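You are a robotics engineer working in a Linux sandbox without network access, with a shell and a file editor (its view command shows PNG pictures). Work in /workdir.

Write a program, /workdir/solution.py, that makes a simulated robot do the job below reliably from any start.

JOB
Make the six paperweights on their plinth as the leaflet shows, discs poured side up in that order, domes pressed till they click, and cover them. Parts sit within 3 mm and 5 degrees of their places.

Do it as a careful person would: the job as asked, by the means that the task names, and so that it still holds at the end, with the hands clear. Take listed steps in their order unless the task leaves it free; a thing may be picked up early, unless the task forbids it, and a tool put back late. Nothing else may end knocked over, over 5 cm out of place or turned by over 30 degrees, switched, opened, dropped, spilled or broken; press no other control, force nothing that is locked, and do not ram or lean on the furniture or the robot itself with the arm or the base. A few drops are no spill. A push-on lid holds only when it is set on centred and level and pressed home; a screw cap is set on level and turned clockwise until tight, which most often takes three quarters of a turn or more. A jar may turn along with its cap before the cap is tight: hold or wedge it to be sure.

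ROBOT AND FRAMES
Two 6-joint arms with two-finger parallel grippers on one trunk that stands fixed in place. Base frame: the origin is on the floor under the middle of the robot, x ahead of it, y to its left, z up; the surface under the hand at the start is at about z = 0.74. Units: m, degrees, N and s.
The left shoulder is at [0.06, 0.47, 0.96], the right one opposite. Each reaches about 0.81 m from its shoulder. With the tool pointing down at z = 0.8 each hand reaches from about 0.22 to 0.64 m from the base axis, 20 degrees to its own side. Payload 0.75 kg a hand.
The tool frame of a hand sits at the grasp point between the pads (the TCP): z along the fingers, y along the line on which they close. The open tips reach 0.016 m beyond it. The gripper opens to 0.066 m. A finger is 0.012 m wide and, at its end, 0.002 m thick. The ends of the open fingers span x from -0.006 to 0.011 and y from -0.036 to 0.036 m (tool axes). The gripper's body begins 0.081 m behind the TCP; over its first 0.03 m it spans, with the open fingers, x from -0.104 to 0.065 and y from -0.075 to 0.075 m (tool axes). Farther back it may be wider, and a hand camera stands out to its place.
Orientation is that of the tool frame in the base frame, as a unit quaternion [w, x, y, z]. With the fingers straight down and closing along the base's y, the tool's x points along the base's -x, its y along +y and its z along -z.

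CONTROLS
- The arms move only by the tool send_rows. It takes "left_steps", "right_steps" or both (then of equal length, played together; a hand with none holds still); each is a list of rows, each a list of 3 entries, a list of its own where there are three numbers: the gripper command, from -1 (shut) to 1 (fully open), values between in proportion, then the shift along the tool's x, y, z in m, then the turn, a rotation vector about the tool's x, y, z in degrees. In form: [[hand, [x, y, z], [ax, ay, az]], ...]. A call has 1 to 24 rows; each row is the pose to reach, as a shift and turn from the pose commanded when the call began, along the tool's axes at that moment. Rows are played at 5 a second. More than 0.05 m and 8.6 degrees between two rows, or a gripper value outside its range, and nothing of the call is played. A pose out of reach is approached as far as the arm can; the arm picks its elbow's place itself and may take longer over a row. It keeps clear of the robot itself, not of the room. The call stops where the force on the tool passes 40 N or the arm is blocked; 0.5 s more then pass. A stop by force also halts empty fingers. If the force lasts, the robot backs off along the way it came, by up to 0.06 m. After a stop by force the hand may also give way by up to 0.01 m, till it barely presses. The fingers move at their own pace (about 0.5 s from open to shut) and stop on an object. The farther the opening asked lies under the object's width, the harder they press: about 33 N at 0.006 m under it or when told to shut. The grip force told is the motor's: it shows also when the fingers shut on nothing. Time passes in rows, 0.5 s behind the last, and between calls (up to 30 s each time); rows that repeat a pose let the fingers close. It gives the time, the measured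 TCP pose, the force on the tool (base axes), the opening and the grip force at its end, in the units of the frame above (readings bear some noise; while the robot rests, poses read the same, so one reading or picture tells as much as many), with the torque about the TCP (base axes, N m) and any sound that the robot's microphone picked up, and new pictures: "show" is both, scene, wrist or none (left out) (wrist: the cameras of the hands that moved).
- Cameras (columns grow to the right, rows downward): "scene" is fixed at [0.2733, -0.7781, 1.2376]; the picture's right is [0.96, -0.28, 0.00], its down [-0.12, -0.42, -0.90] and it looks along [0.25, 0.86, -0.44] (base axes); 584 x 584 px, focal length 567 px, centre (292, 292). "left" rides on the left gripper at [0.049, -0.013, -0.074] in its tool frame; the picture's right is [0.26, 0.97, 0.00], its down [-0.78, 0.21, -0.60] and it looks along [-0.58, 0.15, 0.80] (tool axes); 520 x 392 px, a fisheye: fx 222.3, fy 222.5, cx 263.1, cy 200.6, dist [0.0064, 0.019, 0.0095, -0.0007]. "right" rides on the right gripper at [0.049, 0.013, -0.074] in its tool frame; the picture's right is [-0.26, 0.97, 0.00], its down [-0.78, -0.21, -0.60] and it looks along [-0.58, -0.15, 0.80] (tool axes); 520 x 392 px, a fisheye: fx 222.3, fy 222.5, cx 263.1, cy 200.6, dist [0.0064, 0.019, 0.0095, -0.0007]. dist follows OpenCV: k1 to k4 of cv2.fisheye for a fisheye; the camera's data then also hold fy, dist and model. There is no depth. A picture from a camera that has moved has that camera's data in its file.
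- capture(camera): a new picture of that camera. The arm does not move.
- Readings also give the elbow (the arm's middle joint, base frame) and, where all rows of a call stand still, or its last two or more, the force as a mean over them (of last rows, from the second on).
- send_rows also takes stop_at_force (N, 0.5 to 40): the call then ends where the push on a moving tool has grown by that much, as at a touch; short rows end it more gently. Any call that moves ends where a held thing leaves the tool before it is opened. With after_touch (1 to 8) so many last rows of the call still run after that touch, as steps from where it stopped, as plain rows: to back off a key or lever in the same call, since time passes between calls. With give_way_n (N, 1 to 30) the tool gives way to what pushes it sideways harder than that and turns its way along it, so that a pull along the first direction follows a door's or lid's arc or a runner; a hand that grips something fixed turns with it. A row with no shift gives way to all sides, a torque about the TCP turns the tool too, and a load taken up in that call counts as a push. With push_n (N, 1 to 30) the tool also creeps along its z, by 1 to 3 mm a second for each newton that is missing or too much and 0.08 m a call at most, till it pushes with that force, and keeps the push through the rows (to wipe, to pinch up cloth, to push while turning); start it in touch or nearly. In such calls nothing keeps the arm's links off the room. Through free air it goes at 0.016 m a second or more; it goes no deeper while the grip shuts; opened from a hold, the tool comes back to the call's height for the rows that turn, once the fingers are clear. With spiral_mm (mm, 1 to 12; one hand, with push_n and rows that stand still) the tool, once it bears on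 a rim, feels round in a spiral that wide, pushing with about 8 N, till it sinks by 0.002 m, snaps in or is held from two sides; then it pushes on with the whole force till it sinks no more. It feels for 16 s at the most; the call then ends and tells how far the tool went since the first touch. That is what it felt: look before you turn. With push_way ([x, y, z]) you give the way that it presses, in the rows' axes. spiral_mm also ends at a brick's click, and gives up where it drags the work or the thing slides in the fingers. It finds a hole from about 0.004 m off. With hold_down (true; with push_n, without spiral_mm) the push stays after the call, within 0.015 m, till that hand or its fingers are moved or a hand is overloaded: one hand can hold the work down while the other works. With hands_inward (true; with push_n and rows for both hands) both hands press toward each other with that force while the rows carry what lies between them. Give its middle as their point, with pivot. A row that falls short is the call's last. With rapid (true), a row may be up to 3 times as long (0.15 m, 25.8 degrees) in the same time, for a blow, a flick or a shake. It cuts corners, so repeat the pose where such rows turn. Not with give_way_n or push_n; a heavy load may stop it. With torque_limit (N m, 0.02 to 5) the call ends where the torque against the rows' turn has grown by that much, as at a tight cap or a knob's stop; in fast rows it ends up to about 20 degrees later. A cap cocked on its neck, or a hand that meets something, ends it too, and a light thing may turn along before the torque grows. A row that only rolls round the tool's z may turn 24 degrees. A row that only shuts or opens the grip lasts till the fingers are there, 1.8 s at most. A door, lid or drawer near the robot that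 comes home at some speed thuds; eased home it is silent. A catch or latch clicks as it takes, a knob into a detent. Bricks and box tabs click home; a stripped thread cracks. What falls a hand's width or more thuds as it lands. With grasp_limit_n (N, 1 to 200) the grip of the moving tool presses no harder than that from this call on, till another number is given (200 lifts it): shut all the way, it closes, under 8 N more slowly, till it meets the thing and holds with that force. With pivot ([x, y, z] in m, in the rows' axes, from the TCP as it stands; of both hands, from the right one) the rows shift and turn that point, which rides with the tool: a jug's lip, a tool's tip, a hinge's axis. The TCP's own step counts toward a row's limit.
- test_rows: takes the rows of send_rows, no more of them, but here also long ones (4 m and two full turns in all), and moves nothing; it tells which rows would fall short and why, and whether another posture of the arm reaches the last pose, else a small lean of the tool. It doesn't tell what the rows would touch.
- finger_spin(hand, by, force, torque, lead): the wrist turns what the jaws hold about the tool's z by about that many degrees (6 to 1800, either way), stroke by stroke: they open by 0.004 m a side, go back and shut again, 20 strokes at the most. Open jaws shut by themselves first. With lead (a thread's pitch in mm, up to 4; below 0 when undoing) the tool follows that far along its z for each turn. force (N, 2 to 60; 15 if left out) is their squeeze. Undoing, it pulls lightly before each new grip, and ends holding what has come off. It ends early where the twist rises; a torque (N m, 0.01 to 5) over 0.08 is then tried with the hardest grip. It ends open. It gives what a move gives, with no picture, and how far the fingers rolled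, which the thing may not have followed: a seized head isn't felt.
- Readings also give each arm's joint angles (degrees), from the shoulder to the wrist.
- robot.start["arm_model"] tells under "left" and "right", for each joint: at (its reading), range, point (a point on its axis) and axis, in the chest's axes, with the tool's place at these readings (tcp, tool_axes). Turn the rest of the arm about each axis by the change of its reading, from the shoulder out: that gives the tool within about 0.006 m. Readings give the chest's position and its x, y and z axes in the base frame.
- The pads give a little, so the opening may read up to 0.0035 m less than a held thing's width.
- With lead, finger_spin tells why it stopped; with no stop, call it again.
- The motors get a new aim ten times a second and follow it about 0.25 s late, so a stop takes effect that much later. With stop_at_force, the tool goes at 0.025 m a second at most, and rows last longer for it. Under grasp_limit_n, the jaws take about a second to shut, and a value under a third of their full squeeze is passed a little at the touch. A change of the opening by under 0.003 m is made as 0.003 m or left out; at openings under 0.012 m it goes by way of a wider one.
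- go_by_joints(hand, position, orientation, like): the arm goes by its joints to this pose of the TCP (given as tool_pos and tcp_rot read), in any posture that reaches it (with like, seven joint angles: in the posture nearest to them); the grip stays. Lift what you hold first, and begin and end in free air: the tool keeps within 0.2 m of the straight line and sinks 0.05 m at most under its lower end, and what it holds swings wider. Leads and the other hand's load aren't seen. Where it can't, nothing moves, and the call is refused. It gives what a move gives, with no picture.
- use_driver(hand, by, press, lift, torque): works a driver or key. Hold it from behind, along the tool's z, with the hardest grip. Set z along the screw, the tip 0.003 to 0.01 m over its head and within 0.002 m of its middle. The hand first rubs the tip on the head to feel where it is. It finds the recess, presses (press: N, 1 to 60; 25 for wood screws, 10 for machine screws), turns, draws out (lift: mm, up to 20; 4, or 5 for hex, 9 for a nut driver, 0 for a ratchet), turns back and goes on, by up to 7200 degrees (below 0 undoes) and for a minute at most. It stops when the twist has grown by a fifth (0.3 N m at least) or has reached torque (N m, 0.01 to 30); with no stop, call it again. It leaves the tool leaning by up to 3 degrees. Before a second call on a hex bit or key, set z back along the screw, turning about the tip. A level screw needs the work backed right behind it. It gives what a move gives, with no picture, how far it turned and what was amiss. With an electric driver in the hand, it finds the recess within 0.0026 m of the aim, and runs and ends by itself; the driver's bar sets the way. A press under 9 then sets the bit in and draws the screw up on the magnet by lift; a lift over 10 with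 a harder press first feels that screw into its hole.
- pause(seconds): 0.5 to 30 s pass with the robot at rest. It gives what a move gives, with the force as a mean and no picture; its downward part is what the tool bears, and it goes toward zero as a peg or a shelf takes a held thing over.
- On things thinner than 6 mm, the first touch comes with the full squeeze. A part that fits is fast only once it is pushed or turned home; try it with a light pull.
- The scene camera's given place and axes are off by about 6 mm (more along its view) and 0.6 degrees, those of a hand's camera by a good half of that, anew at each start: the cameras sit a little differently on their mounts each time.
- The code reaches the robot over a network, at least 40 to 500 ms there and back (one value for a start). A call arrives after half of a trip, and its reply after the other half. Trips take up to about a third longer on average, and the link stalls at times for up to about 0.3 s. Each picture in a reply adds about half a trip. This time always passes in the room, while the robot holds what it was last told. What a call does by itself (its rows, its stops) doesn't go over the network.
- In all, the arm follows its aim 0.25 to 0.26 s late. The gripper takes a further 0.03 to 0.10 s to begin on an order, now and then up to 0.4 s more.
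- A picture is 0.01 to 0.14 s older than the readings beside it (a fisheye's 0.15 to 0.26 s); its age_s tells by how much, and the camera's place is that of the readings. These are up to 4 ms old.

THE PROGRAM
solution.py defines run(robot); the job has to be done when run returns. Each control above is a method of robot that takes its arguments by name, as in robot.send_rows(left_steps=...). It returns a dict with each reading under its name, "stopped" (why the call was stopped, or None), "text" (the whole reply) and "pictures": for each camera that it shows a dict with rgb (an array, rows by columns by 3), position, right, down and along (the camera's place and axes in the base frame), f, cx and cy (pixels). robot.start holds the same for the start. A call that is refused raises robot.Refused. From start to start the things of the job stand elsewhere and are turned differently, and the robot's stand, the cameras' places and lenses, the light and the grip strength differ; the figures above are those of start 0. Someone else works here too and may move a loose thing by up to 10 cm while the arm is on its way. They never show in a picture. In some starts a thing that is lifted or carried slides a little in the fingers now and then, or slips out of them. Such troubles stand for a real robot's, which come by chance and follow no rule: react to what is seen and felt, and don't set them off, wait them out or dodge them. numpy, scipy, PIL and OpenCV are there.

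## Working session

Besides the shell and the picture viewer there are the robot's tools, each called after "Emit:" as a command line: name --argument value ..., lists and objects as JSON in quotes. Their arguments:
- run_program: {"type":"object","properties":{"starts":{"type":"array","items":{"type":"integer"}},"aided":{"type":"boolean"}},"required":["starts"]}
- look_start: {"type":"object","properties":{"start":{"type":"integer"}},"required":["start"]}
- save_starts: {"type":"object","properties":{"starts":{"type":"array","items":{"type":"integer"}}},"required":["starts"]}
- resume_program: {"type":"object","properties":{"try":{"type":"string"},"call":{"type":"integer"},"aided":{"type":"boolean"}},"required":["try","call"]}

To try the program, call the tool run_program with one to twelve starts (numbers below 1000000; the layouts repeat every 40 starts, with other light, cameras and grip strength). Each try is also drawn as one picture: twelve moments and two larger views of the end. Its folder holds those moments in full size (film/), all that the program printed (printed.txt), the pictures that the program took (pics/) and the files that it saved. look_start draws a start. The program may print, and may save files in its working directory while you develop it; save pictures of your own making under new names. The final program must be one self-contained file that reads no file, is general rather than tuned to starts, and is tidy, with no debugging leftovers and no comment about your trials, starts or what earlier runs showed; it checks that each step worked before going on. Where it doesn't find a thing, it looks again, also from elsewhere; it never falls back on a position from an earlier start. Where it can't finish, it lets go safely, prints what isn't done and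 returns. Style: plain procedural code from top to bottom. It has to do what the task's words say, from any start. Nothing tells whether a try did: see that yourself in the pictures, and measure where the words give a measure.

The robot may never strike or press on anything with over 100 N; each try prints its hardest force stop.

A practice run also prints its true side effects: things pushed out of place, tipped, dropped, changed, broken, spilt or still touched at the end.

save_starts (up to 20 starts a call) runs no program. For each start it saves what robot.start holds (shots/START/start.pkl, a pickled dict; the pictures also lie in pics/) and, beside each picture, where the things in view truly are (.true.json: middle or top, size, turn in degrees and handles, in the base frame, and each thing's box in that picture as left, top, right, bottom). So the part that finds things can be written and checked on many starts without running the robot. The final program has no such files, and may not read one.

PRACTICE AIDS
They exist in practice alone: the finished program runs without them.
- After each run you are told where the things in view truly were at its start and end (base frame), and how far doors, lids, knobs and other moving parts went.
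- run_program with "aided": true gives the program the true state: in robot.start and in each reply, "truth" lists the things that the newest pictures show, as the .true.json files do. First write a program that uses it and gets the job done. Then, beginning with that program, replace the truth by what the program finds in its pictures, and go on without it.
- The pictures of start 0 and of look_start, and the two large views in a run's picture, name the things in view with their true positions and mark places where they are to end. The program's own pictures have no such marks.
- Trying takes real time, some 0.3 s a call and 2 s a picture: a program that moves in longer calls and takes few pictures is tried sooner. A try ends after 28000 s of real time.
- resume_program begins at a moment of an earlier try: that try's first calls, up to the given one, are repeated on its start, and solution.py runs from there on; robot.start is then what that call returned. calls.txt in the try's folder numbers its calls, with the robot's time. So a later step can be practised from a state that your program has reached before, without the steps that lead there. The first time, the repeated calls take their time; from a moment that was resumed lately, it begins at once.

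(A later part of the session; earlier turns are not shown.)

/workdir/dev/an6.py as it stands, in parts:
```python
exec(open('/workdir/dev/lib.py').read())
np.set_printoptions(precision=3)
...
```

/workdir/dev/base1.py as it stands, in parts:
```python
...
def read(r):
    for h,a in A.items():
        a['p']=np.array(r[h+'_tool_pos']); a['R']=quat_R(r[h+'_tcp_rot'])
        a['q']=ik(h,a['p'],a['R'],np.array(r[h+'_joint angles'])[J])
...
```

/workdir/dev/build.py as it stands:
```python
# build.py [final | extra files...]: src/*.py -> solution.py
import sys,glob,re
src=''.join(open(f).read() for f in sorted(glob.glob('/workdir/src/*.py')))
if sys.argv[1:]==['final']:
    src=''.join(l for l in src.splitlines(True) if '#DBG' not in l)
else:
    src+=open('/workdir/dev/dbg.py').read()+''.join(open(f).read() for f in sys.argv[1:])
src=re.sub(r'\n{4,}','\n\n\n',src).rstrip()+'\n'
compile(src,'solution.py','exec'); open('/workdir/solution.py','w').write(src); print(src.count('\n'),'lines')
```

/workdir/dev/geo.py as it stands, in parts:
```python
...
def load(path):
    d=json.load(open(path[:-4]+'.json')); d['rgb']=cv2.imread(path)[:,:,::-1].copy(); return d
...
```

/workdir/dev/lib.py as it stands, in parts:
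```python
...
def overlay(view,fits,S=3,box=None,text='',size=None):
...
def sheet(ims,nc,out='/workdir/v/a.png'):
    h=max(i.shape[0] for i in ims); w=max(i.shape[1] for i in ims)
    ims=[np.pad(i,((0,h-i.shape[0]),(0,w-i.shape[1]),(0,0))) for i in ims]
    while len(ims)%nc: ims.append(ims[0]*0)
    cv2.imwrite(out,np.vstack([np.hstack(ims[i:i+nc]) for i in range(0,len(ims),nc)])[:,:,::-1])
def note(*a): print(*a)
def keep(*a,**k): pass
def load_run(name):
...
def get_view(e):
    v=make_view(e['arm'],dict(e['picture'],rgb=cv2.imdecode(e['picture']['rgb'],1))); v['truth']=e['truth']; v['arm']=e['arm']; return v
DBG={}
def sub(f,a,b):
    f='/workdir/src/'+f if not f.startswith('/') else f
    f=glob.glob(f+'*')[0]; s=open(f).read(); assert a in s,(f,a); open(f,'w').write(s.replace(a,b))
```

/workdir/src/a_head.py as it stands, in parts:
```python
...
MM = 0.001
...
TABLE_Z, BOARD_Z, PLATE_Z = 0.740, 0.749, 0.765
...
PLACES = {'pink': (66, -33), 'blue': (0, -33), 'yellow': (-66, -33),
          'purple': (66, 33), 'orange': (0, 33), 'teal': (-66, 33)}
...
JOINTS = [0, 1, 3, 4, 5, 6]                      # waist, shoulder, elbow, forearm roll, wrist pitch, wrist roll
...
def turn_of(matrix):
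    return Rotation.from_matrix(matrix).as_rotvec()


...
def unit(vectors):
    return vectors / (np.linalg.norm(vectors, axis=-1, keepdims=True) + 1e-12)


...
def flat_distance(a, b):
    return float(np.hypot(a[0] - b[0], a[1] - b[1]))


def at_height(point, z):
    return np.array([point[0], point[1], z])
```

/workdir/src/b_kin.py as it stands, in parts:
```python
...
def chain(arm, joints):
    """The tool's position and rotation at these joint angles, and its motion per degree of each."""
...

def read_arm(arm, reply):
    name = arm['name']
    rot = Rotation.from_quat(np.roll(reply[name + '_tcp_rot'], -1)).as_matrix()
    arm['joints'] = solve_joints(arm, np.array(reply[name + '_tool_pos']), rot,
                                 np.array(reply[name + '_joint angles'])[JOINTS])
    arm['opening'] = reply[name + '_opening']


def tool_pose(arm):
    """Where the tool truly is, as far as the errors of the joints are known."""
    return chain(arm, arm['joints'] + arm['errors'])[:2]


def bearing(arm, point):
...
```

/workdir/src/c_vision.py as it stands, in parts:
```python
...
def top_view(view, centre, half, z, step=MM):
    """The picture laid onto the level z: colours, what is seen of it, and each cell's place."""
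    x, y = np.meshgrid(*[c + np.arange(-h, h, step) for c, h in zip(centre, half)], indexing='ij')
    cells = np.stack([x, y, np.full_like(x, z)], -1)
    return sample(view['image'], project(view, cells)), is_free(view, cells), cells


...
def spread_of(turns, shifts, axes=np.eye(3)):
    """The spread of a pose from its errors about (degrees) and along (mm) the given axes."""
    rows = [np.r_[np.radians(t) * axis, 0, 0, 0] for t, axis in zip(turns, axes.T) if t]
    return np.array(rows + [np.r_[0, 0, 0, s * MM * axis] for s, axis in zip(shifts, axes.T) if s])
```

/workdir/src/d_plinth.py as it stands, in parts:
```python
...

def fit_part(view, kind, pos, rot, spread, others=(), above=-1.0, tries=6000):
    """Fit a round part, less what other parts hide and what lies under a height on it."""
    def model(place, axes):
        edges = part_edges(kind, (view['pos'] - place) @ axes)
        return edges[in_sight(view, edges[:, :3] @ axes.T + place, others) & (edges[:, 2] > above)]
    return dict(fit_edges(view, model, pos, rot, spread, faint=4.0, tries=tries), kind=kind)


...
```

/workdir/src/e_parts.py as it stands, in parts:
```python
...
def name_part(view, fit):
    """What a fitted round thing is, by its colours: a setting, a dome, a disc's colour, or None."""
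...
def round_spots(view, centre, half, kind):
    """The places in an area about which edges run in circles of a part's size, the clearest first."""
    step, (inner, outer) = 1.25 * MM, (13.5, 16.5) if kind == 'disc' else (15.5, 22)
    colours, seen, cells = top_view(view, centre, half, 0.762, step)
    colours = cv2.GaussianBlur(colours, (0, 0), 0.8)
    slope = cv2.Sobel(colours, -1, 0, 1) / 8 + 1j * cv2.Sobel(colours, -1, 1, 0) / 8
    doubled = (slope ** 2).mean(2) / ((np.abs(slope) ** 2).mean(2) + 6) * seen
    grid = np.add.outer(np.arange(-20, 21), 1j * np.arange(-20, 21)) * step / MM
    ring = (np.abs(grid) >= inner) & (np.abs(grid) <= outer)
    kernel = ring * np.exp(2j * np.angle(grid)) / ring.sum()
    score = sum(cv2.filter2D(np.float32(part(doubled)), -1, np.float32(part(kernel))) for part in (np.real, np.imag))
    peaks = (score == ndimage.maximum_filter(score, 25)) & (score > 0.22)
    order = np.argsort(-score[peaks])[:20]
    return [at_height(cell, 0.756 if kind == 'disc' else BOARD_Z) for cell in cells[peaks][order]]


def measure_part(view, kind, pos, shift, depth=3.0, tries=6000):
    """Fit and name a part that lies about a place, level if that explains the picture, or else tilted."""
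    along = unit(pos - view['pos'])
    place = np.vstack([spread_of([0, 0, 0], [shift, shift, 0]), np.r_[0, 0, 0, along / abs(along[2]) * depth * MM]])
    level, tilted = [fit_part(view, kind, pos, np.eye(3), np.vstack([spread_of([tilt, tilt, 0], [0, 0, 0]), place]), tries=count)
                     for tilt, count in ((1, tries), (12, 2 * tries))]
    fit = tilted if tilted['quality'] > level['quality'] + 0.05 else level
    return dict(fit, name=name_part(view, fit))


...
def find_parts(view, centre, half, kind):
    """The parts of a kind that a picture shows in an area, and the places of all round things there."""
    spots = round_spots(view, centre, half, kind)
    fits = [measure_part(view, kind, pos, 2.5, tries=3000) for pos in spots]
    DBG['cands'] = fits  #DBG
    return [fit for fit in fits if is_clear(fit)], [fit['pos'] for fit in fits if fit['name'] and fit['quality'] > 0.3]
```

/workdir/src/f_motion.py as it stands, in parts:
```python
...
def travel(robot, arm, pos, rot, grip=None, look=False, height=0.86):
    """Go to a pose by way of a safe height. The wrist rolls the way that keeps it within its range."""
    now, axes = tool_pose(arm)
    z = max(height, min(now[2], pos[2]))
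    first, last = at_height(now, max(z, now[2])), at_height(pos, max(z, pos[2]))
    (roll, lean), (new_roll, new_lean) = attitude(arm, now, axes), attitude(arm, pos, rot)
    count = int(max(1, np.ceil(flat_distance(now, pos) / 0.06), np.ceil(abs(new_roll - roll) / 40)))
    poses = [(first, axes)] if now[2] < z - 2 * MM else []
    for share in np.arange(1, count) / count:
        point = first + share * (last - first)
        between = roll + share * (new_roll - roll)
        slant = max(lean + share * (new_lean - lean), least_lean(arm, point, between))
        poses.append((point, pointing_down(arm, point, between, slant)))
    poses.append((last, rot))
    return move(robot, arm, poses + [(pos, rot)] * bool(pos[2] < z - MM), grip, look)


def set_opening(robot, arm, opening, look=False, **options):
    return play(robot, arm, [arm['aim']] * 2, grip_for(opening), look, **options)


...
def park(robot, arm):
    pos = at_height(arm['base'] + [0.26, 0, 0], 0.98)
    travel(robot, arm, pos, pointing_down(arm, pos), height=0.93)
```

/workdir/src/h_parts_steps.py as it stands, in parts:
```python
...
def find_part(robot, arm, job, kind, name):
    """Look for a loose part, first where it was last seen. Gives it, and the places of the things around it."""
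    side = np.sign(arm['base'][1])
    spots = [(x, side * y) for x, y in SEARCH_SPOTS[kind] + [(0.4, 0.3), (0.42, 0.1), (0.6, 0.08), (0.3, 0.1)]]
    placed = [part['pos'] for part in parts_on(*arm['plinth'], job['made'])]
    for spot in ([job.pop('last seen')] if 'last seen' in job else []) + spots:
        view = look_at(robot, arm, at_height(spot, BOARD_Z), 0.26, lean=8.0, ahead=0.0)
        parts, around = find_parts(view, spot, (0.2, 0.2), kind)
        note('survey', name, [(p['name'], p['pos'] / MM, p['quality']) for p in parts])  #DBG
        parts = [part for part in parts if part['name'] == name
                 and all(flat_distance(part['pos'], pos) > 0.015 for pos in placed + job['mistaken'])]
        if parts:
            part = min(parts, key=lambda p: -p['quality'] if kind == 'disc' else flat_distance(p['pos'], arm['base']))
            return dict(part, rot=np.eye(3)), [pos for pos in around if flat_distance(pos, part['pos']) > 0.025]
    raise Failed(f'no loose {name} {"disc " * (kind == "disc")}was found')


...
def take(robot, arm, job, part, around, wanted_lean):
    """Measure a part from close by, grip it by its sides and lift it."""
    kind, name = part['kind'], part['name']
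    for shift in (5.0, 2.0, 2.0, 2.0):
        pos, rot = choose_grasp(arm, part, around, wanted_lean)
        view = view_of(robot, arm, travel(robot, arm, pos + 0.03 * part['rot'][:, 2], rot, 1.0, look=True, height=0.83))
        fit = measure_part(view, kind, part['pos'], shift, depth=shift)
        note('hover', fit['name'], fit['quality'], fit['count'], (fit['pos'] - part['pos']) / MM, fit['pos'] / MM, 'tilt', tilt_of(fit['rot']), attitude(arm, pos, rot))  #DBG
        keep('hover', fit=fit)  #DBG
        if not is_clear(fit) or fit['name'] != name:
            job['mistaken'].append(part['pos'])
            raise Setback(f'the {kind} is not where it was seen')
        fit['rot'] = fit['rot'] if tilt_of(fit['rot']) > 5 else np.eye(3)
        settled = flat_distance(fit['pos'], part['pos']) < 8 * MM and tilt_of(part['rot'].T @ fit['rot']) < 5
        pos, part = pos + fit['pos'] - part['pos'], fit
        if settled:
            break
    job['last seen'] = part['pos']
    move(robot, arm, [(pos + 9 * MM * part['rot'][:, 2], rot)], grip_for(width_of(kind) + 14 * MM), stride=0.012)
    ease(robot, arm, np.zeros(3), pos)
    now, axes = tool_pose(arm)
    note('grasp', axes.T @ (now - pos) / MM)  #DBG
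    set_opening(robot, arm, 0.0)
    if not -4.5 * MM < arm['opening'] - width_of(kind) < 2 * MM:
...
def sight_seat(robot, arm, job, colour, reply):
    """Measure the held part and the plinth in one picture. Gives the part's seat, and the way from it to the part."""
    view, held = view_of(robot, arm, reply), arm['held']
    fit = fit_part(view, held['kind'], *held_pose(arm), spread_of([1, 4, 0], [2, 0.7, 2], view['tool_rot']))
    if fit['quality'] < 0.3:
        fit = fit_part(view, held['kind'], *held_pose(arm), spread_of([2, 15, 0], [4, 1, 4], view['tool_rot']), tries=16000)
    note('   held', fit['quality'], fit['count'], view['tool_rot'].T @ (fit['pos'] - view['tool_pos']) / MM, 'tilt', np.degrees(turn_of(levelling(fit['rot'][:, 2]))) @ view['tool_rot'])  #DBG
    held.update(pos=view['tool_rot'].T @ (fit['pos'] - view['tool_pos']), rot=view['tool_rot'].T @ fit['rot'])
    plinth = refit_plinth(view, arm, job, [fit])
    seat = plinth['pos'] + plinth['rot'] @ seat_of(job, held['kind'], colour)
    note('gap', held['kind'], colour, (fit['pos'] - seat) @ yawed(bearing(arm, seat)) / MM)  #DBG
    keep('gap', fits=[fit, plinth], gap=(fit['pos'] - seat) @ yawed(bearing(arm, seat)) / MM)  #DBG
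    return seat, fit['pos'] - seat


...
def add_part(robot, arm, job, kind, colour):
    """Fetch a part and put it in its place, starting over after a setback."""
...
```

```bash
cd /workdir && python3 - <<'E'
exec(open('/workdir/dev/lib.py').read())
s=open('/workdir/src/b_kin.py').read()
a=s.index("def read_arm"); b=s.index("def tool_pose")
s=s[:a]+'''def read_arm(arm, reply):
    """Take the joint angles from a reply, refined by the tool's pose, since both are rounded."""
    name = arm['name']
    joints = np.array(reply[name + '_joint angles'])[JOINTS]
    pos, rot, jacobian = chain(arm, joints)
    told = Rotation.from_quat(np.roll(reply[name + '_tcp_rot'], -1)).as_matrix()
    miss = np.r_[reply[name + '_tool_pos'] - pos, turn_of(told @ rot.T), np.zeros(6)]
    noise = np.repeat([0.1 * MM, np.radians(0.05), 0.035, 0.035], 3)
    arm['joints'] = joints + np.linalg.lstsq(np.vstack([jacobian, np.eye(6)]) / noise[:, None], miss / noise, rcond=None)[0]
    arm['opening'] = reply[name + '_opening']


'''+s[b:]
open('/workdir/src/b_kin.py','w').write(s)
V,K=load_run('012_start3')
G={k['n']:k for k in K if k['tag'] in('gap','placed')}
H={k['n']:k for k in K if k['tag']=='hover'}
ims=[overlay(get_view(V[n]),G[n]['fits'],2.6,100,n) for n in (36,38,62,65)]+[overlay(get_view(V[n]),[H[n]['fit']],2.6,100,n) for n in (61,79)]
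sheet(ims,3)
E
```

```text
(no output)
```

View /workdir/v/a.png

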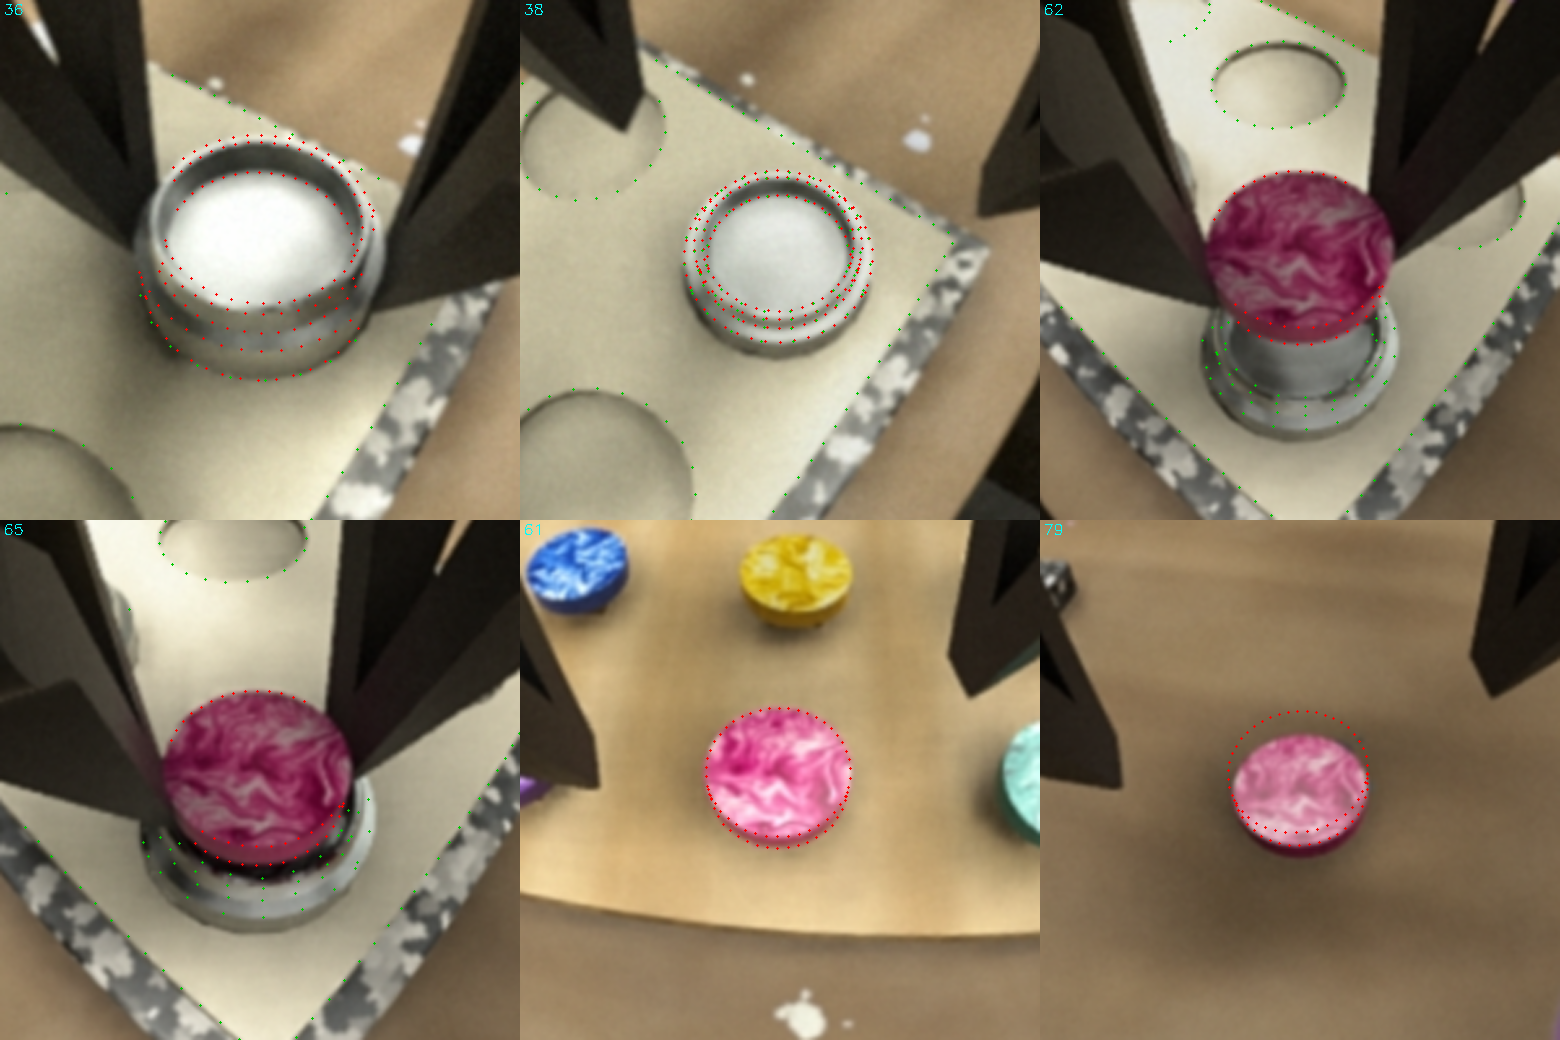

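```bash
cd /workdir && python3 - <<'E'
exec(open('/workdir/dev/lib.py').read())
sub('d_pl',"others=(), above=-1.0, tries=6000):","others=(), above=-1.0, tries=6000, masked=True):")
sub('d_pl',"faint=4.0, tries=tries), kind=kind)","faint=4.0, tries=tries, masked=masked), kind=kind)")
E
cat > dev/t5.py <<'E'
exec(open('/workdir/dev/lib.py').read())
V,K=load_run(sys.argv[1])
G={k['n']:k for k in K if k['tag'] in('gap',)}
for masked in (True,False):
  first=None; out=[]
  for n in sorted(G):
    v=get_view(V[n]); held=v['arm']['held']
    if n-1 not in G:
        if out: o=np.array(out); print(first['kind'],len(o),'plan',first['pos']/MM,'mean',o.mean(0),'std',o.std(0))
        first=held; out=[]
    pos=v['tool_pos']+v['tool_rot']@first['pos']; rot=v['tool_rot']@first['rot']
    f=fit_part(v,held['kind'],pos,rot,spread_of([1,4,0],[2,0.7,2],v['tool_rot']),masked=masked)
    ax=v['tool_rot'].T@f['rot'][:,2]-first['rot'][:,2]
    out.append(np.r_[v['tool_rot'].T@(f['pos']-v['tool_pos'])/MM,np.degrees(ax[:2]),f['quality']])
  o=np.array(out); print(first['kind'],len(o),'plan',first['pos']/MM,'mean',o.mean(0),'std',o.std(0))
E
python3 dev/t5.py 012_start3
```

```text
setting 14 plan [ 1.16  0.   19.93] mean [ 0.96  0.4  19.29 -0.2  -0.72  0.6 ] std [0.22 0.08 0.27 0.33 0.19 0.03]
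setting 5 plan [ 3.24  0.   21.96] mean [ 3.27  0.36 21.58 -0.49 -0.55  0.57] std [0.11 0.07 0.13 0.2  0.22 0.03]
setting 7 plan [ 3.32  0.   20.94] mean [ 3.82  0.37 20.73 -0.35 -0.49  0.55] std [0.11 0.05 0.15 0.25 0.19 0.02]
setting 8 plan [ 5.    0.   22.62] mean [ 4.84  0.42 22.65 -0.34 -0.1   0.53] std [0.17 0.07 0.19 0.37 0.34 0.03]
disc 15 plan [ 4.53 -0.   19.53] mean [ 3.38 -0.63 17.51  0.35  0.    0.69] std [0.21 0.08 0.34 0.51 0.18 0.02]
setting 14 plan [ 1.16  0.   19.93] mean [ 1.02  0.39 19.17 -0.25 -0.73  0.59] std [0.14 0.07 0.17 0.28 0.24 0.03]
setting 5 plan [ 3.24  0.   21.96] mean [ 3.39  0.3  21.44 -0.69 -0.45  0.57] std [0.09 0.07 0.11 0.18 0.39 0.01]
setting 7 plan [ 3.32  0.   20.94] mean [ 3.81  0.3  20.71 -0.32 -0.45  0.54] std [0.12 0.06 0.1  0.22 0.29 0.01]
setting 8 plan [ 5.    0.   22.62] mean [ 4.94  0.36 22.53 -0.33 -0.12  0.53] std [0.17 0.06 0.15 0.33 0.15 0.03]
disc 15 plan [ 4.53 -0.   19.53] mean [ 3.58 -0.63 17.17 -0.04  0.07  0.66] std [0.18 0.07 0.27 0.39 0.2  0.02]
```

```bash
cd /workdir && python3 - <<'E'
exec(open('/workdir/dev/lib.py').read())
sub('e_parts','''def measure_part(view, kind, pos, shift, depth=3.0, tries=6000):
    """Fit and name a part that lies about a place, level if that explains the picture, or else tilted."""
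    along = unit(pos - view['pos'])
    place = np.vstack([spread_of([0, 0, 0], [shift, shift, 0]), np.r_[0, 0, 0, along / abs(along[2]) * depth * MM]])
''','''def measure_part(view, kind, pos, doubt, tries=6000):
    """Fit and name a part, level if that explains the picture, or else tilted. Its place is least sure along doubt."""
    place = np.vstack([spread_of([0, 0, 0], [2.5, 2.5, 1.5]), np.r_[0, 0, 0, doubt]])
''')
sub('e_parts',"return dict(fit, name=name_part(view, fit))","return dict(fit, name=name_part(view, fit), doubt=unit(fit['pos'] - view['pos']) * np.linalg.norm(doubt))")
sub('e_parts',"fits = [measure_part(view, kind, pos, 2.5, tries=3000) for pos in spots]","fits = [measure_part(view, kind, pos, 7 * MM * unit(pos - view['pos']), tries=3000) for pos in spots]")
sub('e_parts',"colours, seen, cells = top_view(view, centre, half, 0.762, step)","colours, seen, cells = top_view(view, centre, half, 0.759, step)")
sub('e_parts',"at_height(cell, 0.756 if kind == 'disc' else BOARD_Z)","at_height(cell, 0.753 if kind == 'disc' else 0.747)")
sub('h_parts','''        parts = [part for part in parts if part['name'] == name
                 and all(flat_distance(part['pos'], pos) > 0.015 for pos in placed + job['mistaken'])]
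        if parts:
            part = min(parts, key=lambda p: -p['quality'] if kind == 'disc' else flat_distance(p['pos'], arm['base']))
''','''        for part in parts:
            part['misses'] = sum(flat_distance(part['pos'], pos) < 0.015 for pos in 2 * placed + job['mistaken'])
            part['cost'] = -part['quality'] + (kind != 'disc') * 2 * flat_distance(part['pos'], arm['base'])
        parts = [part for part in parts if part['name'] == name and part['misses'] < 2]
        if parts:
            part = min(parts, key=lambda part: (part['misses'], part['cost']))
''')
sub('h_parts',"    for shift in (5.0, 2.0, 2.0, 2.0):\n","    for _ in range(4):\n")
sub('h_parts',"fit = measure_part(view, kind, part['pos'], shift, depth=shift)","fit = measure_part(view, kind, part['pos'], part['doubt'], tries=12000)")
sub('h_parts',"settled = flat_distance(fit['pos'], part['pos']) < 8 * MM and","settled = np.linalg.norm(fit['pos'] - part['pos']) < 8 * MM and")
sub('h_parts',"pos, part = pos + fit['pos'] - part['pos'], fit\n","pos, part = pos + fit['pos'] - part['pos'], dict(fit, doubt=fit['doubt'] / 2)\n")
sub('h_parts','''    now, axes = tool_pose(arm)
    note('grasp', axes.T @ (now - pos) / MM)  #DBG
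    set_opening(robot, arm, 0.0)
''','''    note('grasp', rot.T @ (tool_pose(arm)[0] - pos) / MM)  #DBG
    set_opening(robot, arm, 0.0)
    now, axes = tool_pose(arm)
    note('shut', axes.T @ (now - pos) / MM, arm['opening'] / MM, 'plan', axes.T @ (part['pos'] - now) / MM)  #DBG
''')
sub('h_parts',"spread_of([1, 4, 0], [2, 0.7, 2], view['tool_rot']))","spread_of([1, 4, 0], [2, 0.7, 2], view['tool_rot']), masked=False)")
sub('h_parts',"view['tool_rot']), tries=16000)","view['tool_rot']), tries=16000, masked=False)")
E
cat > dev/res.py <<'E'
def load_state(name,call):
    with open('/workdir/runs/%s/views.pkl'%name,'rb') as f:
        while True:
            e=pickle.load(f)
            if e.get('tag')=='state' and e['call']==call: break
    DBG['arms']=e['arms']; DBG['call']=call
    return e
def go_on(robot,name,call,todo):
    e=load_state(name,call); arms,job=e['arms'],e['job']
    for a in arms.values(): read_arm(a,robot.start)
    for kind,hand,colours in todo:
        for colour in colours:
            if kind not in job['made'].get(colour,{}): add_part(robot,arms[hand],job,kind,colour)
        park(robot,arms[hand])
    keep('state', arms=arms, job=job, kind='end', colour='', call=DBG['call'])
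    return arms,job
E
cat > dev/exp12.py <<'E'
def run(robot):
    C=list(PLACES)[:3]
    go_on(robot,'012_start3',43,[('setting','left',C),('disc','right',C),('dome','left',C[:1])])
E
python3 dev/build.py dev/res.py dev/exp12.py; sed -n 42,45p runs/012_start3/calls.txt; grep -c capture runs/012_start3/calls.txt
```

```text
1149 lines
42 119.8 s send_rows
43 121.0 s send_rows
44 124.9 s send_rows
45 129.0 s send_rows
0
```

Emit:
resume_program --try "012_start3" --call 43

```text
start 3: the program crashed; ended at 891 s after 325 calls; force stops 0; side effects: pw yellow is still touched; picture: runs/013_start3/film.png
truly, at the start (base frame, m): slate plinth middle [0.592, -0.038, 0.752], turned -76.0 degrees; metal setting middle [0.517, 0.219, 0.758], turned 16.0 degrees; teal poured disc middle [0.54, -0.357, 0.759], turned -90.0 degrees; metal setting middle [0.553, 0.152, 0.758], turned -90.0 degrees; orange poured disc middle [0.598, -0.357, 0.759], turned -90.0 degrees; metal setting middle [0.604, 0.218, 0.758], turned 24.0 degrees; purple poured disc middle [0.54, -0.233, 0.759], turned -90.0 degrees; metal setting middle [0.625, 0.152, 0.758], turned -90.0 degrees; yellow poured disc middle [0.598, -0.295, 0.759], turned -90.0 degrees; metal setting middle [0.697, 0.224, 0.758], turned -90.0 degrees; blue poured disc middle [0.598, -0.233, 0.759], turned -90.0 degrees; metal setting middle [0.697, 0.152, 0.758], turned -90.0 degrees; pink poured disc middle [0.54, -0.295, 0.759], turned -90.0 degrees; clear cover middle [0.723, -0.295, 0.784], turned -90.0 degrees; glass dome middle [0.52, 0.394, 0.758], turned -5.0 degrees; glass dome middle [0.519, 0.306, 0.76], turned -139.0 degrees
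truly, at the end (base frame, m): slate plinth middle [0.322, -0.013, 0.752], turned -88.0 degrees; metal setting middle [0.293, -0.081, 0.77], turned -27.0 degrees; teal poured disc middle [0.54, -0.357, 0.759], turned -90.0 degrees; metal setting middle [0.289, -0.015, 0.77], turned -122.0 degrees; orange poured disc middle [0.598, -0.357, 0.759], turned -90.0 degrees; metal setting middle [0.287, 0.051, 0.77], turned 15.0 degrees; purple poured disc middle [0.54, -0.233, 0.759], turned -90.0 degrees; metal setting middle [0.532, 0.178, 0.77], turned 76.0 degrees; yellow poured disc middle [0.288, 0.051, 0.787], turned -43.0 degrees; metal setting middle [0.697, 0.224, 0.758], turned -90.0 degrees; blue poured disc middle [0.289, -0.015, 0.775], turned -36.0 degrees; metal setting middle [0.697, 0.152, 0.758], turned -90.0 degrees; pink poured disc middle [0.292, -0.082, 0.775], turned -55.0 degrees; clear cover middle [0.723, -0.295, 0.784], turned -90.0 degrees; glass dome middle [0.52, 0.394, 0.758], turned -5.0 degrees; glass dome middle [0.519, 0.306, 0.76], turned -139.0 degrees
Traceback (most recent call last):
  File "solution.py", line 1092, in add_part
    insert(robot, arm, job, colour)
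    ~~~~~~^^^^^^^^^^^^^^^^^^^^^^^^^
  File "solution.py", line 1046, in insert
    raise BadGrip(f'the {kind} does not go in')
<run_path>.BadGrip: the disc does not go in

During handling of the above exception, another exception occurred:

Traceback (most recent call last):
  File "solution.py", line 1149, in run
    go_on(robot,'012_start3',43,[('setting','left',C),('disc','right',C),('dome','left',C[:1])])
    ~~~~~^^^^^^^^^^^^^^^^^^^^^^^^^^^^^^^^^^^^^^^^^^^^^^^^^^^^^^^^^^^^^^^^^^^^^^^^^^^^^^^^^^^^^^^
  File "solution.py", line 1143, in go_on
    if kind not in job['made'].get(colour,{}): add_part(robot,arms[hand],job,kind,colour)
                                               ~~~~~~~~^^^^^^^^^^^^^^^^^^^^^^^^^^^^^^^^^^
  File "solution.py", line 1094, in add_part
    put_aside(robot, arm, job, around)
    ~~~~~~~~~^^^^^^^^^^^^^^^^^^^^^^^^^
  File "solution.py", line 978, in put_aside
    travel(robot, arm, pos + 0.012 * UP, rot, height=0.83)
    ~~~~~~^^^^^^^^^^^^^^^^^^^^^^^^^^^^^^^^^^^^^^^^^^^^^^^^
  File "solution.py", line 706, in travel
    return move(robot, arm, poses + [(pos, rot)] * bool(pos[2] < z - MM), grip, look)
  File "solution.py", line 682, in move
    return follow(robot, arm, path_through(arm, poses, stride), grip, look, push)
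  File "solution.py", line 655, in follow
    reply = play(robot, arm, aims, grip, look)
  File "solution.py", line 626, in play
    reply = robot.send_rows(**{arm['name'] + '_steps': rows}, show='wrist' if look and not aims else 'none', **options)
Refused: row 1 steps farther than a row can; nothing moved
```

```bash
cd /workdir && grep -v "miss\|   plinth\|survey" runs/013_start3/log.txt | awk '/   held/{h=$0; sub(/.*held/,"",h); next} /gap/{print $0 "  |" h; next} {print}' | cut -c1-200
```

```text
c43 v-1 ===== setting pink
c45 v1 hover setting 0.6 192 [-0.05 1.68 -0.28] [513.7 235.4 747.2] tilt 0.695 (-8.83e-15 4.0)
c47 v1 grasp [1.67 1.06 2.57]
c48 v1 shut [1.47 1.38 2.67] 40.7 plan [2.14 -1.31 19.6]
c50 v2 gap setting pink [-0.50 0.15 25.5]  | 0.588 187 [1.75 0.40 19.9] tilt [0.17 -0.62 -0.01]
c52 v3 gap setting pink [0.26 0.07 4.06]  | 0.546 186 [1.63 0.37 19.9] tilt [0.01 0.22 0.00]
c53 v4 gap setting pink [0.81 -0.02 2.99]  | 0.573 188 [1.95 0.35 19.7] tilt [0.62 -0.18 -0.05]
c55 v5 gap setting pink [1.87 -0.27 6.16]  | 0.583 188 [1.70 0.40 19.7] tilt [0.70 0.19 -0.05]
c57 v6 gap setting pink [0.34 -0.75 5.53]  | 0.585 188 [1.74 0.42 19.8] tilt [0.85 -0.08 -0.06]
c59 v7 gap setting pink [0.40 -0.56 6.40]  | 0.594 188 [1.78 0.42 19.8] tilt [0.49 -0.06 -0.04]
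c60 v8 gap setting pink [1.72 -0.66 3.41]  | 0.584 188 [1.58 0.43 19.9] tilt [0.52 0.35 -0.04]
c62 v9 gap setting pink [1.38 -0.56 6.88]  | 0.599 188 [1.77 0.44 19.8] tilt [1.19 0.57 -0.09]
c64 v10 gap setting pink [-2.40 -0.71 4.18]  | 0.553 188 [1.75 0.43 19.7] tilt [1.28 -0.60 -0.08]
c66 v11 gap setting pink [-0.61 -0.30 6.43]  | 0.596 188 [1.69 0.43 19.8] tilt [1.05 -0.35 -0.07]
c67 v12 gap setting pink [0.99 -0.54 2.68]  | 0.544 188 [1.56 0.53 19.9] tilt [1.43 0.03 -0.10]
c69 v13 gap setting pink [-1.75 -1.24 4.27]  | 0.551 188 [1.82 0.46 19.6] tilt [1.48 -0.65 -0.09]
c71 v14 gap setting pink [5.37 -0.43 8.40]  | 0.584 188 [1.64 0.49 19.8] tilt [1.11 1.38 -0.10]
c73 v15 gap setting pink [2.91 -0.15 7.62]  | 0.609 188 [1.58 0.51 19.9] tilt [1.46 1.13 -0.12]
c75 v16 gap setting pink [2.50 -0.76 7.35]  | 0.61 188 [1.70 0.48 19.8] tilt [1.52 1.19 -0.13]
c81 v16 SETBACK the setting does not go in
c83 v16 ===== setting pink
c85 v18 hover setting 0.57 191 [-0.70 -0.03 -2.40] [512.5 233.3 747.1] tilt 0.693 (-3.26e-15 4.0)
c87 v18 grasp [-0.55 -1.41 0.52]
c88 v18 shut [0.32 -1.13 1.15] 40.7 plan [3.22 1.17 21.2]
c90 v19 gap setting pink [1.95 -1.52 27.4]  | 0.573 187 [3.34 0.30 21.3] tilt [0.46 -0.42 -0.03]
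c92 v20 gap setting pink [-3.80 4.95 3.77]  | 0.541 187 [3.51 0.23 21.0] tilt [0.39 -0.81 -0.03]
c94 v21 gap setting pink [-0.84 -1.53 3.91]  | 0.561 187 [3.82 0.19 20.8] tilt [0.27 -0.54 -0.02]
c96 v22 gap setting pink [-0.78 -1.33 2.54]  | 0.544 187 [3.95 0.13 20.5] tilt [0.05 -0.76 -0.01]
c98 v23 gap setting pink [2.63 -0.65 7.19]  | 0.564 187 [3.53 0.30 21.0] tilt [0.54 0.87 -0.04]
c100 v24 gap setting pink [0.41 -0.79 5.39]  | 0.568 188 [3.33 0.43 21.1] tilt [1.43 0.47 -0.10]
c102 v25 gap setting pink [0.68 0.35 6.18]  | 0.566 188 [3.39 0.44 21.1] tilt [1.54 0.19 -0.12]
c103 v26 gap setting pink [2.28 -0.52 3.20]  | 0.541 188 [3.50 0.37 21.1] tilt [0.61 1.40 -0.05]
c105 v27 gap setting pink [2.48 -2.05 7.96]  | 0.542 188 [3.26 0.37 21.2] tilt [0.24 1.94 -0.01]
c107 v28 gap setting pink [0.19 0.50 5.39]  | 0.556 188 [3.24 0.33 21.3] tilt [0.72 1.96 -0.05]
c108 v29 gap setting pink [1.30 -0.04 2.84]  | 0.555 188 [3.31 0.35 21.1] tilt [0.92 1.91 -0.07]
c110 v30 gap setting pink [1.38 -0.95 5.39]  | 0.523 188 [3.12 0.43 21.3] tilt [0.60 3.09 -0.03]
c112 v31 gap setting pink [2.32 0.26 8.11]  | 0.531 188 [3.27 0.35 21.1] tilt [0.59 0.61 -0.02]
c114 v32 gap setting pink [-0.64 -0.45 7.03]  | 0.533 188 [3.28 0.41 21.0] tilt [1.48 -0.00 -0.04]
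c115 v33 gap setting pink [1.39 -0.08 1.25]  | 0.446 189 [2.68 0.60 21.2] tilt [0.86 5.91 -0.00]
c118 v34 placed setting pink 0.587 176 [-0.04 -0.16 0.38] tilt 0.628 setting
c118 v34    foot [0.15 -0.07 0.00]
c118 v34 ===== setting blue
c120 v36 hover setting 0.586 192 [0.16 -0.38 0.02] [552.9 168.9 746.7] tilt 1.2 (3.76e-17 4.0)
c122 v36 grasp [0.28 -2.13 -0.37]
c123 v36 shut [0.61 -2.16 1.07] 40.9 plan [2.85 2.10 21.3]
c125 v37 gap setting blue [3.83 -2.23 31.2]  | 0.522 188 [2.29 0.21 20.2] tilt [0.43 -1.08 -0.04]
c127 v38 gap setting blue [-0.01 -0.88 5.62]  | 0.538 186 [2.31 0.26 20.2] tilt [0.75 0.20 -0.06]
c129 v39 gap setting blue [-0.34 0.54 5.34]  | 0.557 187 [1.99 0.31 20.6] tilt [1.12 1.06 -0.09]
c130 v40 gap setting blue [0.58 0.39 2.12]  | 0.53 187 [1.80 0.31 20.7] tilt [1.22 1.70 -0.09]
c132 v41 gap setting blue [1.64 0.30 6.37]  | 0.523 187 [2.03 0.33 20.5] tilt [1.12 1.54 -0.09]
c134 v42 gap setting blue [0.56 -0.34 6.06]  | 0.533 187 [2.10 0.35 20.4] tilt [1.25 1.28 -0.10]
c135 v43 gap setting blue [1.12 -0.28 2.02]  | 0.505 188 [2.04 0.47 20.5] tilt [1.22 0.62 -0.10]
c137 v44 gap setting blue [-0.75 -0.15 4.02]  | 0.527 187 [1.85 0.31 20.7] tilt [1.27 1.08 -0.09]
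c138 v45 gap setting blue [0.79 -0.15 2.08]  | 0.52 188 [1.91 0.39 20.5] tilt [1.46 1.64 -0.12]
c140 v46 gap setting blue [-0.14 -0.30 4.57]  | 0.518 188 [1.85 0.39 20.6] tilt [1.08 1.53 -0.08]
c141 v47 gap setting blue [0.55 -0.43 1.97]  | 0.515 186 [2.00 0.33 20.6] tilt [0.95 0.86 -0.08]
c144 v48 placed setting blue 0.566 172 [-0.21 -0.47 0.32] tilt 1.4 setting
c144 v48    foot [0.25 -0.44 -0.00]
c144 v48 ===== setting yellow
c146 v50 hover setting 0.546 192 [1.00 -1.18 1.22] [602.6 235.4 747.2] tilt 1.3 (1.6e-15 4.0)
c148 v50 grasp [2.24 -1.37 3.32]
c149 v50 shut [0.36 -1.41 3.31] 40.7 plan [3.20 1.36 19.0]
c151 v51 gap setting yellow [2.83 0.65 31.8]  | 0.526 186 [1.86 0.31 19.1] tilt [1.42 0.25 -0.11]
c153 v52 gap setting yellow [0.73 -0.82 5.12]  | 0.558 187 [1.74 0.39 19.2] tilt [0.74 0.64 -0.06]
c155 v53 gap setting yellow [-0.99 0.21 5.38]  | 0.537 188 [1.53 0.38 19.4] tilt [0.78 0.22 -0.06]
c157 v54 gap setting yellow [-0.20 -0.24 2.93]  | 0.522 187 [1.56 0.41 19.5] tilt [0.65 0.24 -0.05]
c158 v55 gap setting yellow [1.46 -0.52 3.45]  | 0.553 187 [1.62 0.38 19.3] tilt [0.57 0.70 -0.05]
c160 v56 gap setting yellow [-0.65 0.19 4.09]  | 0.515 187 [1.56 0.36 19.4] tilt [0.51 0.39 -0.04]
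c161 v57 gap setting yellow [-1.06 -0.33 2.93]  | 0.511 187 [1.99 0.27 19.1] tilt [0.20 -0.58 -0.01]
c163 v58 gap setting yellow [0.13 0.09 3.92]  | 0.546 187 [1.68 0.35 19.2] tilt [0.29 0.36 -0.02]
c164 v59 gap setting yellow [0.80 -0.23 3.13]  | 0.538 187 [1.70 0.42 19.3] tilt [0.60 0.76 -0.05]
c166 v60 gap setting yellow [-0.46 1.30 2.94]  | 0.527 188 [1.79 0.35 19.4] tilt [0.55 0.12 -0.04]
c168 v61 gap setting yellow [-1.41 -0.14 4.03]  | 0.533 187 [2.09 0.28 18.9] tilt [0.15 -0.20 -0.01]
c170 v62 gap setting yellow [0.04 -0.56 4.55]  | 0.537 188 [1.62 0.40 19.4] tilt [0.41 0.65 -0.04]
c171 v63 gap setting yellow [1.49 -0.69 3.39]  | 0.533 187 [1.62 0.40 19.3] tilt [0.40 1.13 -0.04]
c173 v64 gap setting yellow [0.02 -0.07 3.60]  | 0.544 188 [1.57 0.49 19.4] tilt [0.83 0.68 -0.07]
c174 v65 gap setting yellow [0.77 -0.20 2.98]  | 0.549 188 [1.58 0.49 19.4] tilt [0.90 0.93 -0.08]
c176 v66 gap setting yellow [-1.42 -0.46 3.07]  | 0.538 187 [1.86 0.33 19.1] tilt [0.50 -0.24 -0.03]
c178 v67 gap setting yellow [0.18 -0.14 4.01]  | 0.548 188 [1.48 0.43 19.6] tilt [0.83 1.01 -0.07]
c179 v68 gap setting yellow [1.68 -0.44 3.39]  | 0.52 188 [1.78 0.40 19.3] tilt [0.84 0.77 -0.07]
c185 v68 SETBACK the setting does not go in
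c187 v68 ===== setting yellow
c189 v70 hover setting 0.521 176 [1.98 0.25 10.1] [506.2 233.1 745.3] tilt 21.4 (1.29e-17 4.0)
c190 v71 hover setting 0.316 188 [2.08 1.72 -3.58] [508.3 234.8 741.7] tilt 0.217 (30.7 22.5)
c190 v71 SETBACK the setting is not where it was seen
c192 v71 ===== setting yellow
c194 v73 hover setting 0.514 188 [0.16 -1.11 4.28] [626.3 169.3 747.7] tilt 0.251 (7.68e-15 16.0)
c196 v73 grasp [0.37 -1.36 0.57]
c197 v73 shut [1.08 -2.19 1.08] 41.0 plan [4.52 2.26 21.7]
c198 v73 REPLY stopped in row 5 (left hand): the held thing left the tool; the commanded pose is now the measured one (stopped in row 5 (left hand): the held thing left the tool; the commanded pose is
c198 v73 SETBACK a part slipped from the fingers
c200 v73 ===== setting yellow
c202 v75 hover setting 0.559 190 [0.32 -1.19 0.54] [629.9 164.3 747.1] tilt 0.487 (2.65e-15 16.0)
c204 v75 grasp [0.39 -0.91 1.71]
c205 v75 shut [-0.89 -0.96 2.08] 41.0 plan [6.68 0.75 20.6]
c207 v76 gap setting yellow [2.50 1.29 27.2]  | 0.495 186 [4.02 0.15 21.1] tilt [0.76 0.63 -0.20]
c209 v77 gap setting yellow [-1.99 1.64 5.00]  | 0.507 185 [4.31 0.20 20.6] tilt [0.86 -0.16 -0.24]
c211 v78 gap setting yellow [0.83 -0.71 4.72]  | 0.546 180 [4.08 0.23 21.0] tilt [0.72 0.52 -0.20]
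c213 v79 gap setting yellow [-1.32 -0.79 4.54]  | 0.502 185 [4.42 0.23 20.7] tilt [0.82 -0.29 -0.23]
c215 v80 gap setting yellow [-0.25 0.60 4.19]  | 0.559 175 [4.14 0.19 20.9] tilt [0.66 0.54 -0.18]
c216 v81 gap setting yellow [0.15 0.41 3.36]  | 0.533 178 [4.05 0.20 21.0] tilt [0.66 0.82 -0.18]
c218 v82 gap setting yellow [-0.79 1.39 2.07]  | 0.499 184 [4.12 0.14 20.9] tilt [0.61 0.42 -0.17]
c220 v83 gap setting yellow [-0.22 -0.81 4.30]  | 0.535 176 [4.15 0.27 21.0] tilt [0.71 0.52 -0.19]
c221 v84 gap setting yellow [1.39 -0.34 2.93]  | 0.538 180 [4.26 0.34 20.9] tilt [1.24 0.58 -0.35]
c223 v85 gap setting yellow [-0.88 1.21 3.01]  | 0.527 178 [4.60 0.24 20.5] tilt [0.83 -0.18 -0.24]
c225 v86 gap setting yellow [-0.94 -1.33 3.88]  | 0.509 184 [4.62 0.21 20.5] tilt [0.80 -0.25 -0.23]
c227 v87 gap setting yellow [1.58 -0.68 4.73]  | 0.563 180 [4.31 0.24 20.7] tilt [1.10 0.76 -0.31]
c229 v88 gap setting yellow [-1.85 0.75 4.74]  | 0.57 170 [4.44 0.16 20.6] tilt [0.58 0.06 -0.16]
c231 v89 gap setting yellow [-0.14 0.06 4.26]  | 0.553 178 [4.12 0.23 20.9] tilt [0.81 0.48 -0.22]
c232 v90 gap setting yellow [1.97 -0.11 2.71]  | 0.541 185 [4.31 0.23 20.8] tilt [0.77 0.66 -0.21]
c238 v90 SETBACK the setting does not go in
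c240 v90 ===== setting yellow
c242 v92 hover setting 0.591 192 [0.15 1.20 3.66] [489.9 240.4 738.0] tilt 0.7 (-1.65e-15 4.0)
c244 v92 grasp [-1.52 -0.26 -4.17]
c245 v92 shut [-0.87 1.41 -2.62] 40.3 plan [4.45 -1.35 24.9]
c247 v93 gap setting yellow [-3.29 -2.07 22.8]  | 0.546 188 [4.69 0.25 25.0] tilt [0.72 0.27 -0.03]
c249 v94 gap setting yellow [2.83 0.26 7.35]  | 0.532 188 [4.84 0.29 24.7] tilt [0.45 1.00 -0.02]
c251 v95 gap setting yellow [1.36 0.74 5.56]  | 0.546 188 [4.96 0.29 24.6] tilt [0.09 -1.71 -0.00]
c253 v96 gap setting yellow [-0.28 0.12 4.36]  | 0.555 188 [4.77 0.32 24.8] tilt [0.48 -1.27 -0.02]
c254 v97 gap setting yellow [-0.13 -0.02 0.40]  | 0.552 188 [5.27 0.24 24.3] tilt [0.28 -1.56 -0.01]
c257 v98 placed setting yellow 0.548 175 [-0.41 -0.30 0.68] tilt 1.1 setting
c257 v98    foot [0.06 -0.21 -0.00]
c258 v98 ===== disc pink
c260 v100 hover pink 0.732 69 [1.58 1.07 1.46] [542.8 -289.9 754.3] tilt 0.0457 (-1.83e-15 4.0)
c262 v100 grasp [1.45 -0.15 0.88]
c263 v100 shut [1.56 -0.29 1.44] 28.1 plan [1.78 0.17 18.4]
c265 v101 gap disc pink [-2.31 -0.13 29.0]  | 0.638 69 [1.35 -0.72 18.0] tilt [-0.68 -1.14 0.04]
c267 v102 gap disc pink [-0.20 -2.18 10.3]  | 0.674 69 [1.40 -0.67 17.9] tilt [-0.72 0.61 0.06]
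c269 v103 gap disc pink [0.73 -3.33 10.5]  | 0.678 69 [1.36 -0.65 17.9] tilt [-0.58 1.18 0.05]
c271 v104 gap disc pink [0.61 -2.12 9.19]  | 0.691 69 [1.52 -0.61 17.6] tilt [-0.87 0.91 0.08]
c273 v105 gap disc pink [-0.46 -1.18 10.00]  | 0.679 69 [1.46 -0.65 17.7] tilt [-0.75 0.34 0.06]
c275 v106 gap disc pink [0.23 -0.56 9.37]  | 0.692 69 [1.64 -0.63 17.6] tilt [-0.65 0.35 0.06]
c276 v107 gap disc pink [0.83 -0.95 8.45]  | 0.682 69 [1.70 -0.63 17.4] tilt [-1.11 0.78 0.10]
c278 v108 gap disc pink [-0.83 -1.17 8.12]  | 0.647 69 [1.56 -0.66 17.6] tilt [-1.13 -0.14 0.09]
c280 v109 gap disc pink [1.71 -2.18 9.53]  | 0.681 69 [1.45 -0.73 17.9] tilt [-1.09 1.40 0.10]
c282 v110 gap disc pink [-1.19 0.28 7.94]  | 0.607 69 [1.29 -0.78 18.0] tilt [-0.84 0.58 0.06]
c284 v111 gap disc pink [0.23 -0.43 9.18]  | 0.695 69 [1.37 -0.78 17.9] tilt [-0.91 1.09 0.08]
c285 v112 gap disc pink [0.56 -0.59 8.27]  | 0.688 69 [1.55 -0.69 17.7] tilt [-0.99 0.81 0.08]
c287 v113 gap disc pink [0.19 -1.26 9.22]  | 0.705 69 [1.64 -0.65 17.6] tilt [-0.89 0.41 0.07]
c289 v114 gap disc pink [-1.19 -0.36 9.10]  | 0.675 69 [1.35 -0.73 17.8] tilt [-1.06 0.95 0.08]
c295 v114 SETBACK the disc does not go in
c297 v114 ===== disc pink
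c299 v116 hover pink 0.731 69 [2.11 0.27 -2.11] [336.3 -211.2 738.6] tilt 0.512 (2.3e-16 4.0)
c301 v116 grasp [-1.09 1.35 -0.30]
c302 v116 shut [-2.26 1.21 -0.38] 27.9 plan [5.85 -1.22 20.2]
c304 v117 gap disc pink [-1.95 1.37 24.8]  | 0.659 69 [4.38 -0.60 20.7] tilt [-0.37 -1.93 0.02]
c306 v118 gap disc pink [-0.93 -2.88 7.09]  | 0.586 69 [4.13 -0.69 20.9] tilt [0.00 1.04 0.00]
c308 v119 gap disc pink [-0.76 -0.73 8.49]  | 0.657 69 [4.35 -0.68 20.8] tilt [-0.65 -0.03 0.06]
c310 v120 gap disc pink [0.28 -1.10 9.37]  | 0.681 69 [4.41 -0.64 20.6] tilt [-0.35 0.48 0.04]
c312 v121 gap disc pink [0.53 -1.52 8.42]  | 0.674 69 [4.37 -0.67 20.6] tilt [-0.65 0.41 0.06]
c314 v122 gap disc pink [-1.72 0.32 7.70]  | 0.577 69 [4.48 -0.72 20.5] tilt [-0.46 0.03 0.04]
c316 v123 gap disc pink [0.93 -1.28 8.74]  | 0.685 69 [4.46 -0.66 20.7] tilt [-0.75 0.59 0.08]
c318 v124 gap disc pink [0.03 -0.54 8.16]  | 0.671 69 [4.46 -0.64 20.7] tilt [-0.49 0.31 0.05]
c319 v125 gap disc pink [0.04 -0.69 4.51]  | 0.564 69 [5.84 -0.59 20.9] tilt [-0.39 1.77 0.05]
c322 v126 placed disc pink 0.869 46 [0.81 1.24 0.38] tilt 1.5 pink
c322 v126 ===== disc blue
c324 v128 hover blue 0.785 69 [0.46 -1.01 1.98] [600.0 -228.2 754.5] tilt 0.117 (-14.9 3.9)
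c326 v128 grasp [0.16 0.46 -0.67]
c327 v128 shut [0.54 -0.27 0.21] 28.1 plan [2.93 0.18 19.6]
c329 v129 gap disc blue [-1.99 -1.93 25.1]  | 0.631 68 [2.58 -0.55 23.4] tilt [-0.02 0.10 0.00]
c331 v130 gap disc blue [-0.27 0.10 11.1]  | 0.648 68 [2.66 -0.62 23.6] tilt [-0.12 -0.59 0.01]
c332 v131 gap disc blue [0.67 -0.67 3.17]  | 0.532 68 [2.98 -0.63 22.8] tilt [-0.23 0.11 0.01]
c335 v132 placed disc blue 0.775 46 [0.07 0.20 -0.35] tilt 1.7 blue
c335 v132 ===== disc yellow
c337 v134 hover yellow 0.727 69 [0.53 1.00 3.65] [600.4 -289.7 755.1] tilt 0.358 (-1.26e-15 4.0)
c339 v134 grasp [0.04 1.17 0.29]
c340 v134 shut [0.49 1.19 1.31] 28.1 plan [3.02 -1.27 18.5]
c342 v135 gap disc yellow [-2.59 -0.30 24.5]  | 0.611 69 [2.29 -0.65 18.7] tilt [-0.12 -0.69 0.01]
c344 v136 gap disc yellow [-0.03 -0.99 9.57]  | 0.728 69 [2.38 -0.58 18.5] tilt [0.19 -0.41 -0.01]
c346 v137 gap disc yellow [1.67 -1.39 11.1]  | 0.689 69 [2.43 -0.58 18.4] tilt [-0.01 -0.14 0.00]
c348 v138 gap disc yellow [0.90 -1.15 10.8]  | 0.681 69 [2.52 -0.60 18.3] tilt [-0.07 -0.13 0.01]
c350 v139 gap disc yellow [-0.04 -1.28 10.4]  | 0.697 69 [2.48 -0.58 18.4] tilt [-0.23 -0.65 0.02]
c352 v140 gap disc yellow [1.97 -0.74 12.9]  | 0.679 69 [2.49 -0.59 18.3] tilt [-0.43 0.31 0.03]
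c354 v141 gap disc yellow [-0.29 -0.80 8.91]  | 0.715 69 [2.40 -0.51 18.3] tilt [-0.25 -0.13 0.02]
c356 v142 gap disc yellow [-1.11 -2.01 9.06]  | 0.615 69 [2.39 -0.60 18.4] tilt [-0.36 -0.20 0.02]
c358 v143 gap disc yellow [0.83 -1.48 12.3]  | 0.664 69 [2.49 -0.55 18.2] tilt [-0.43 -0.22 0.03]
c360 v144 gap disc yellow [0.41 -0.57 10.2]  | 0.722 69 [2.55 -0.60 18.2] tilt [-0.49 -0.34 0.03]
c361 v145 gap disc yellow [2.29 -2.07 8.46]  | 0.711 69 [2.44 -0.69 18.5] tilt [-0.79 0.20 0.06]
c363 v146 gap disc yellow [2.37 -0.78 11.3]  | 0.685 69 [2.51 -0.67 18.4] tilt [-0.74 -0.26 0.06]
c365 v147 gap disc yellow [1.13 -0.16 11.6]  | 0.713 69 [2.56 -0.61 18.2] tilt [-0.79 -0.47 0.06]
```

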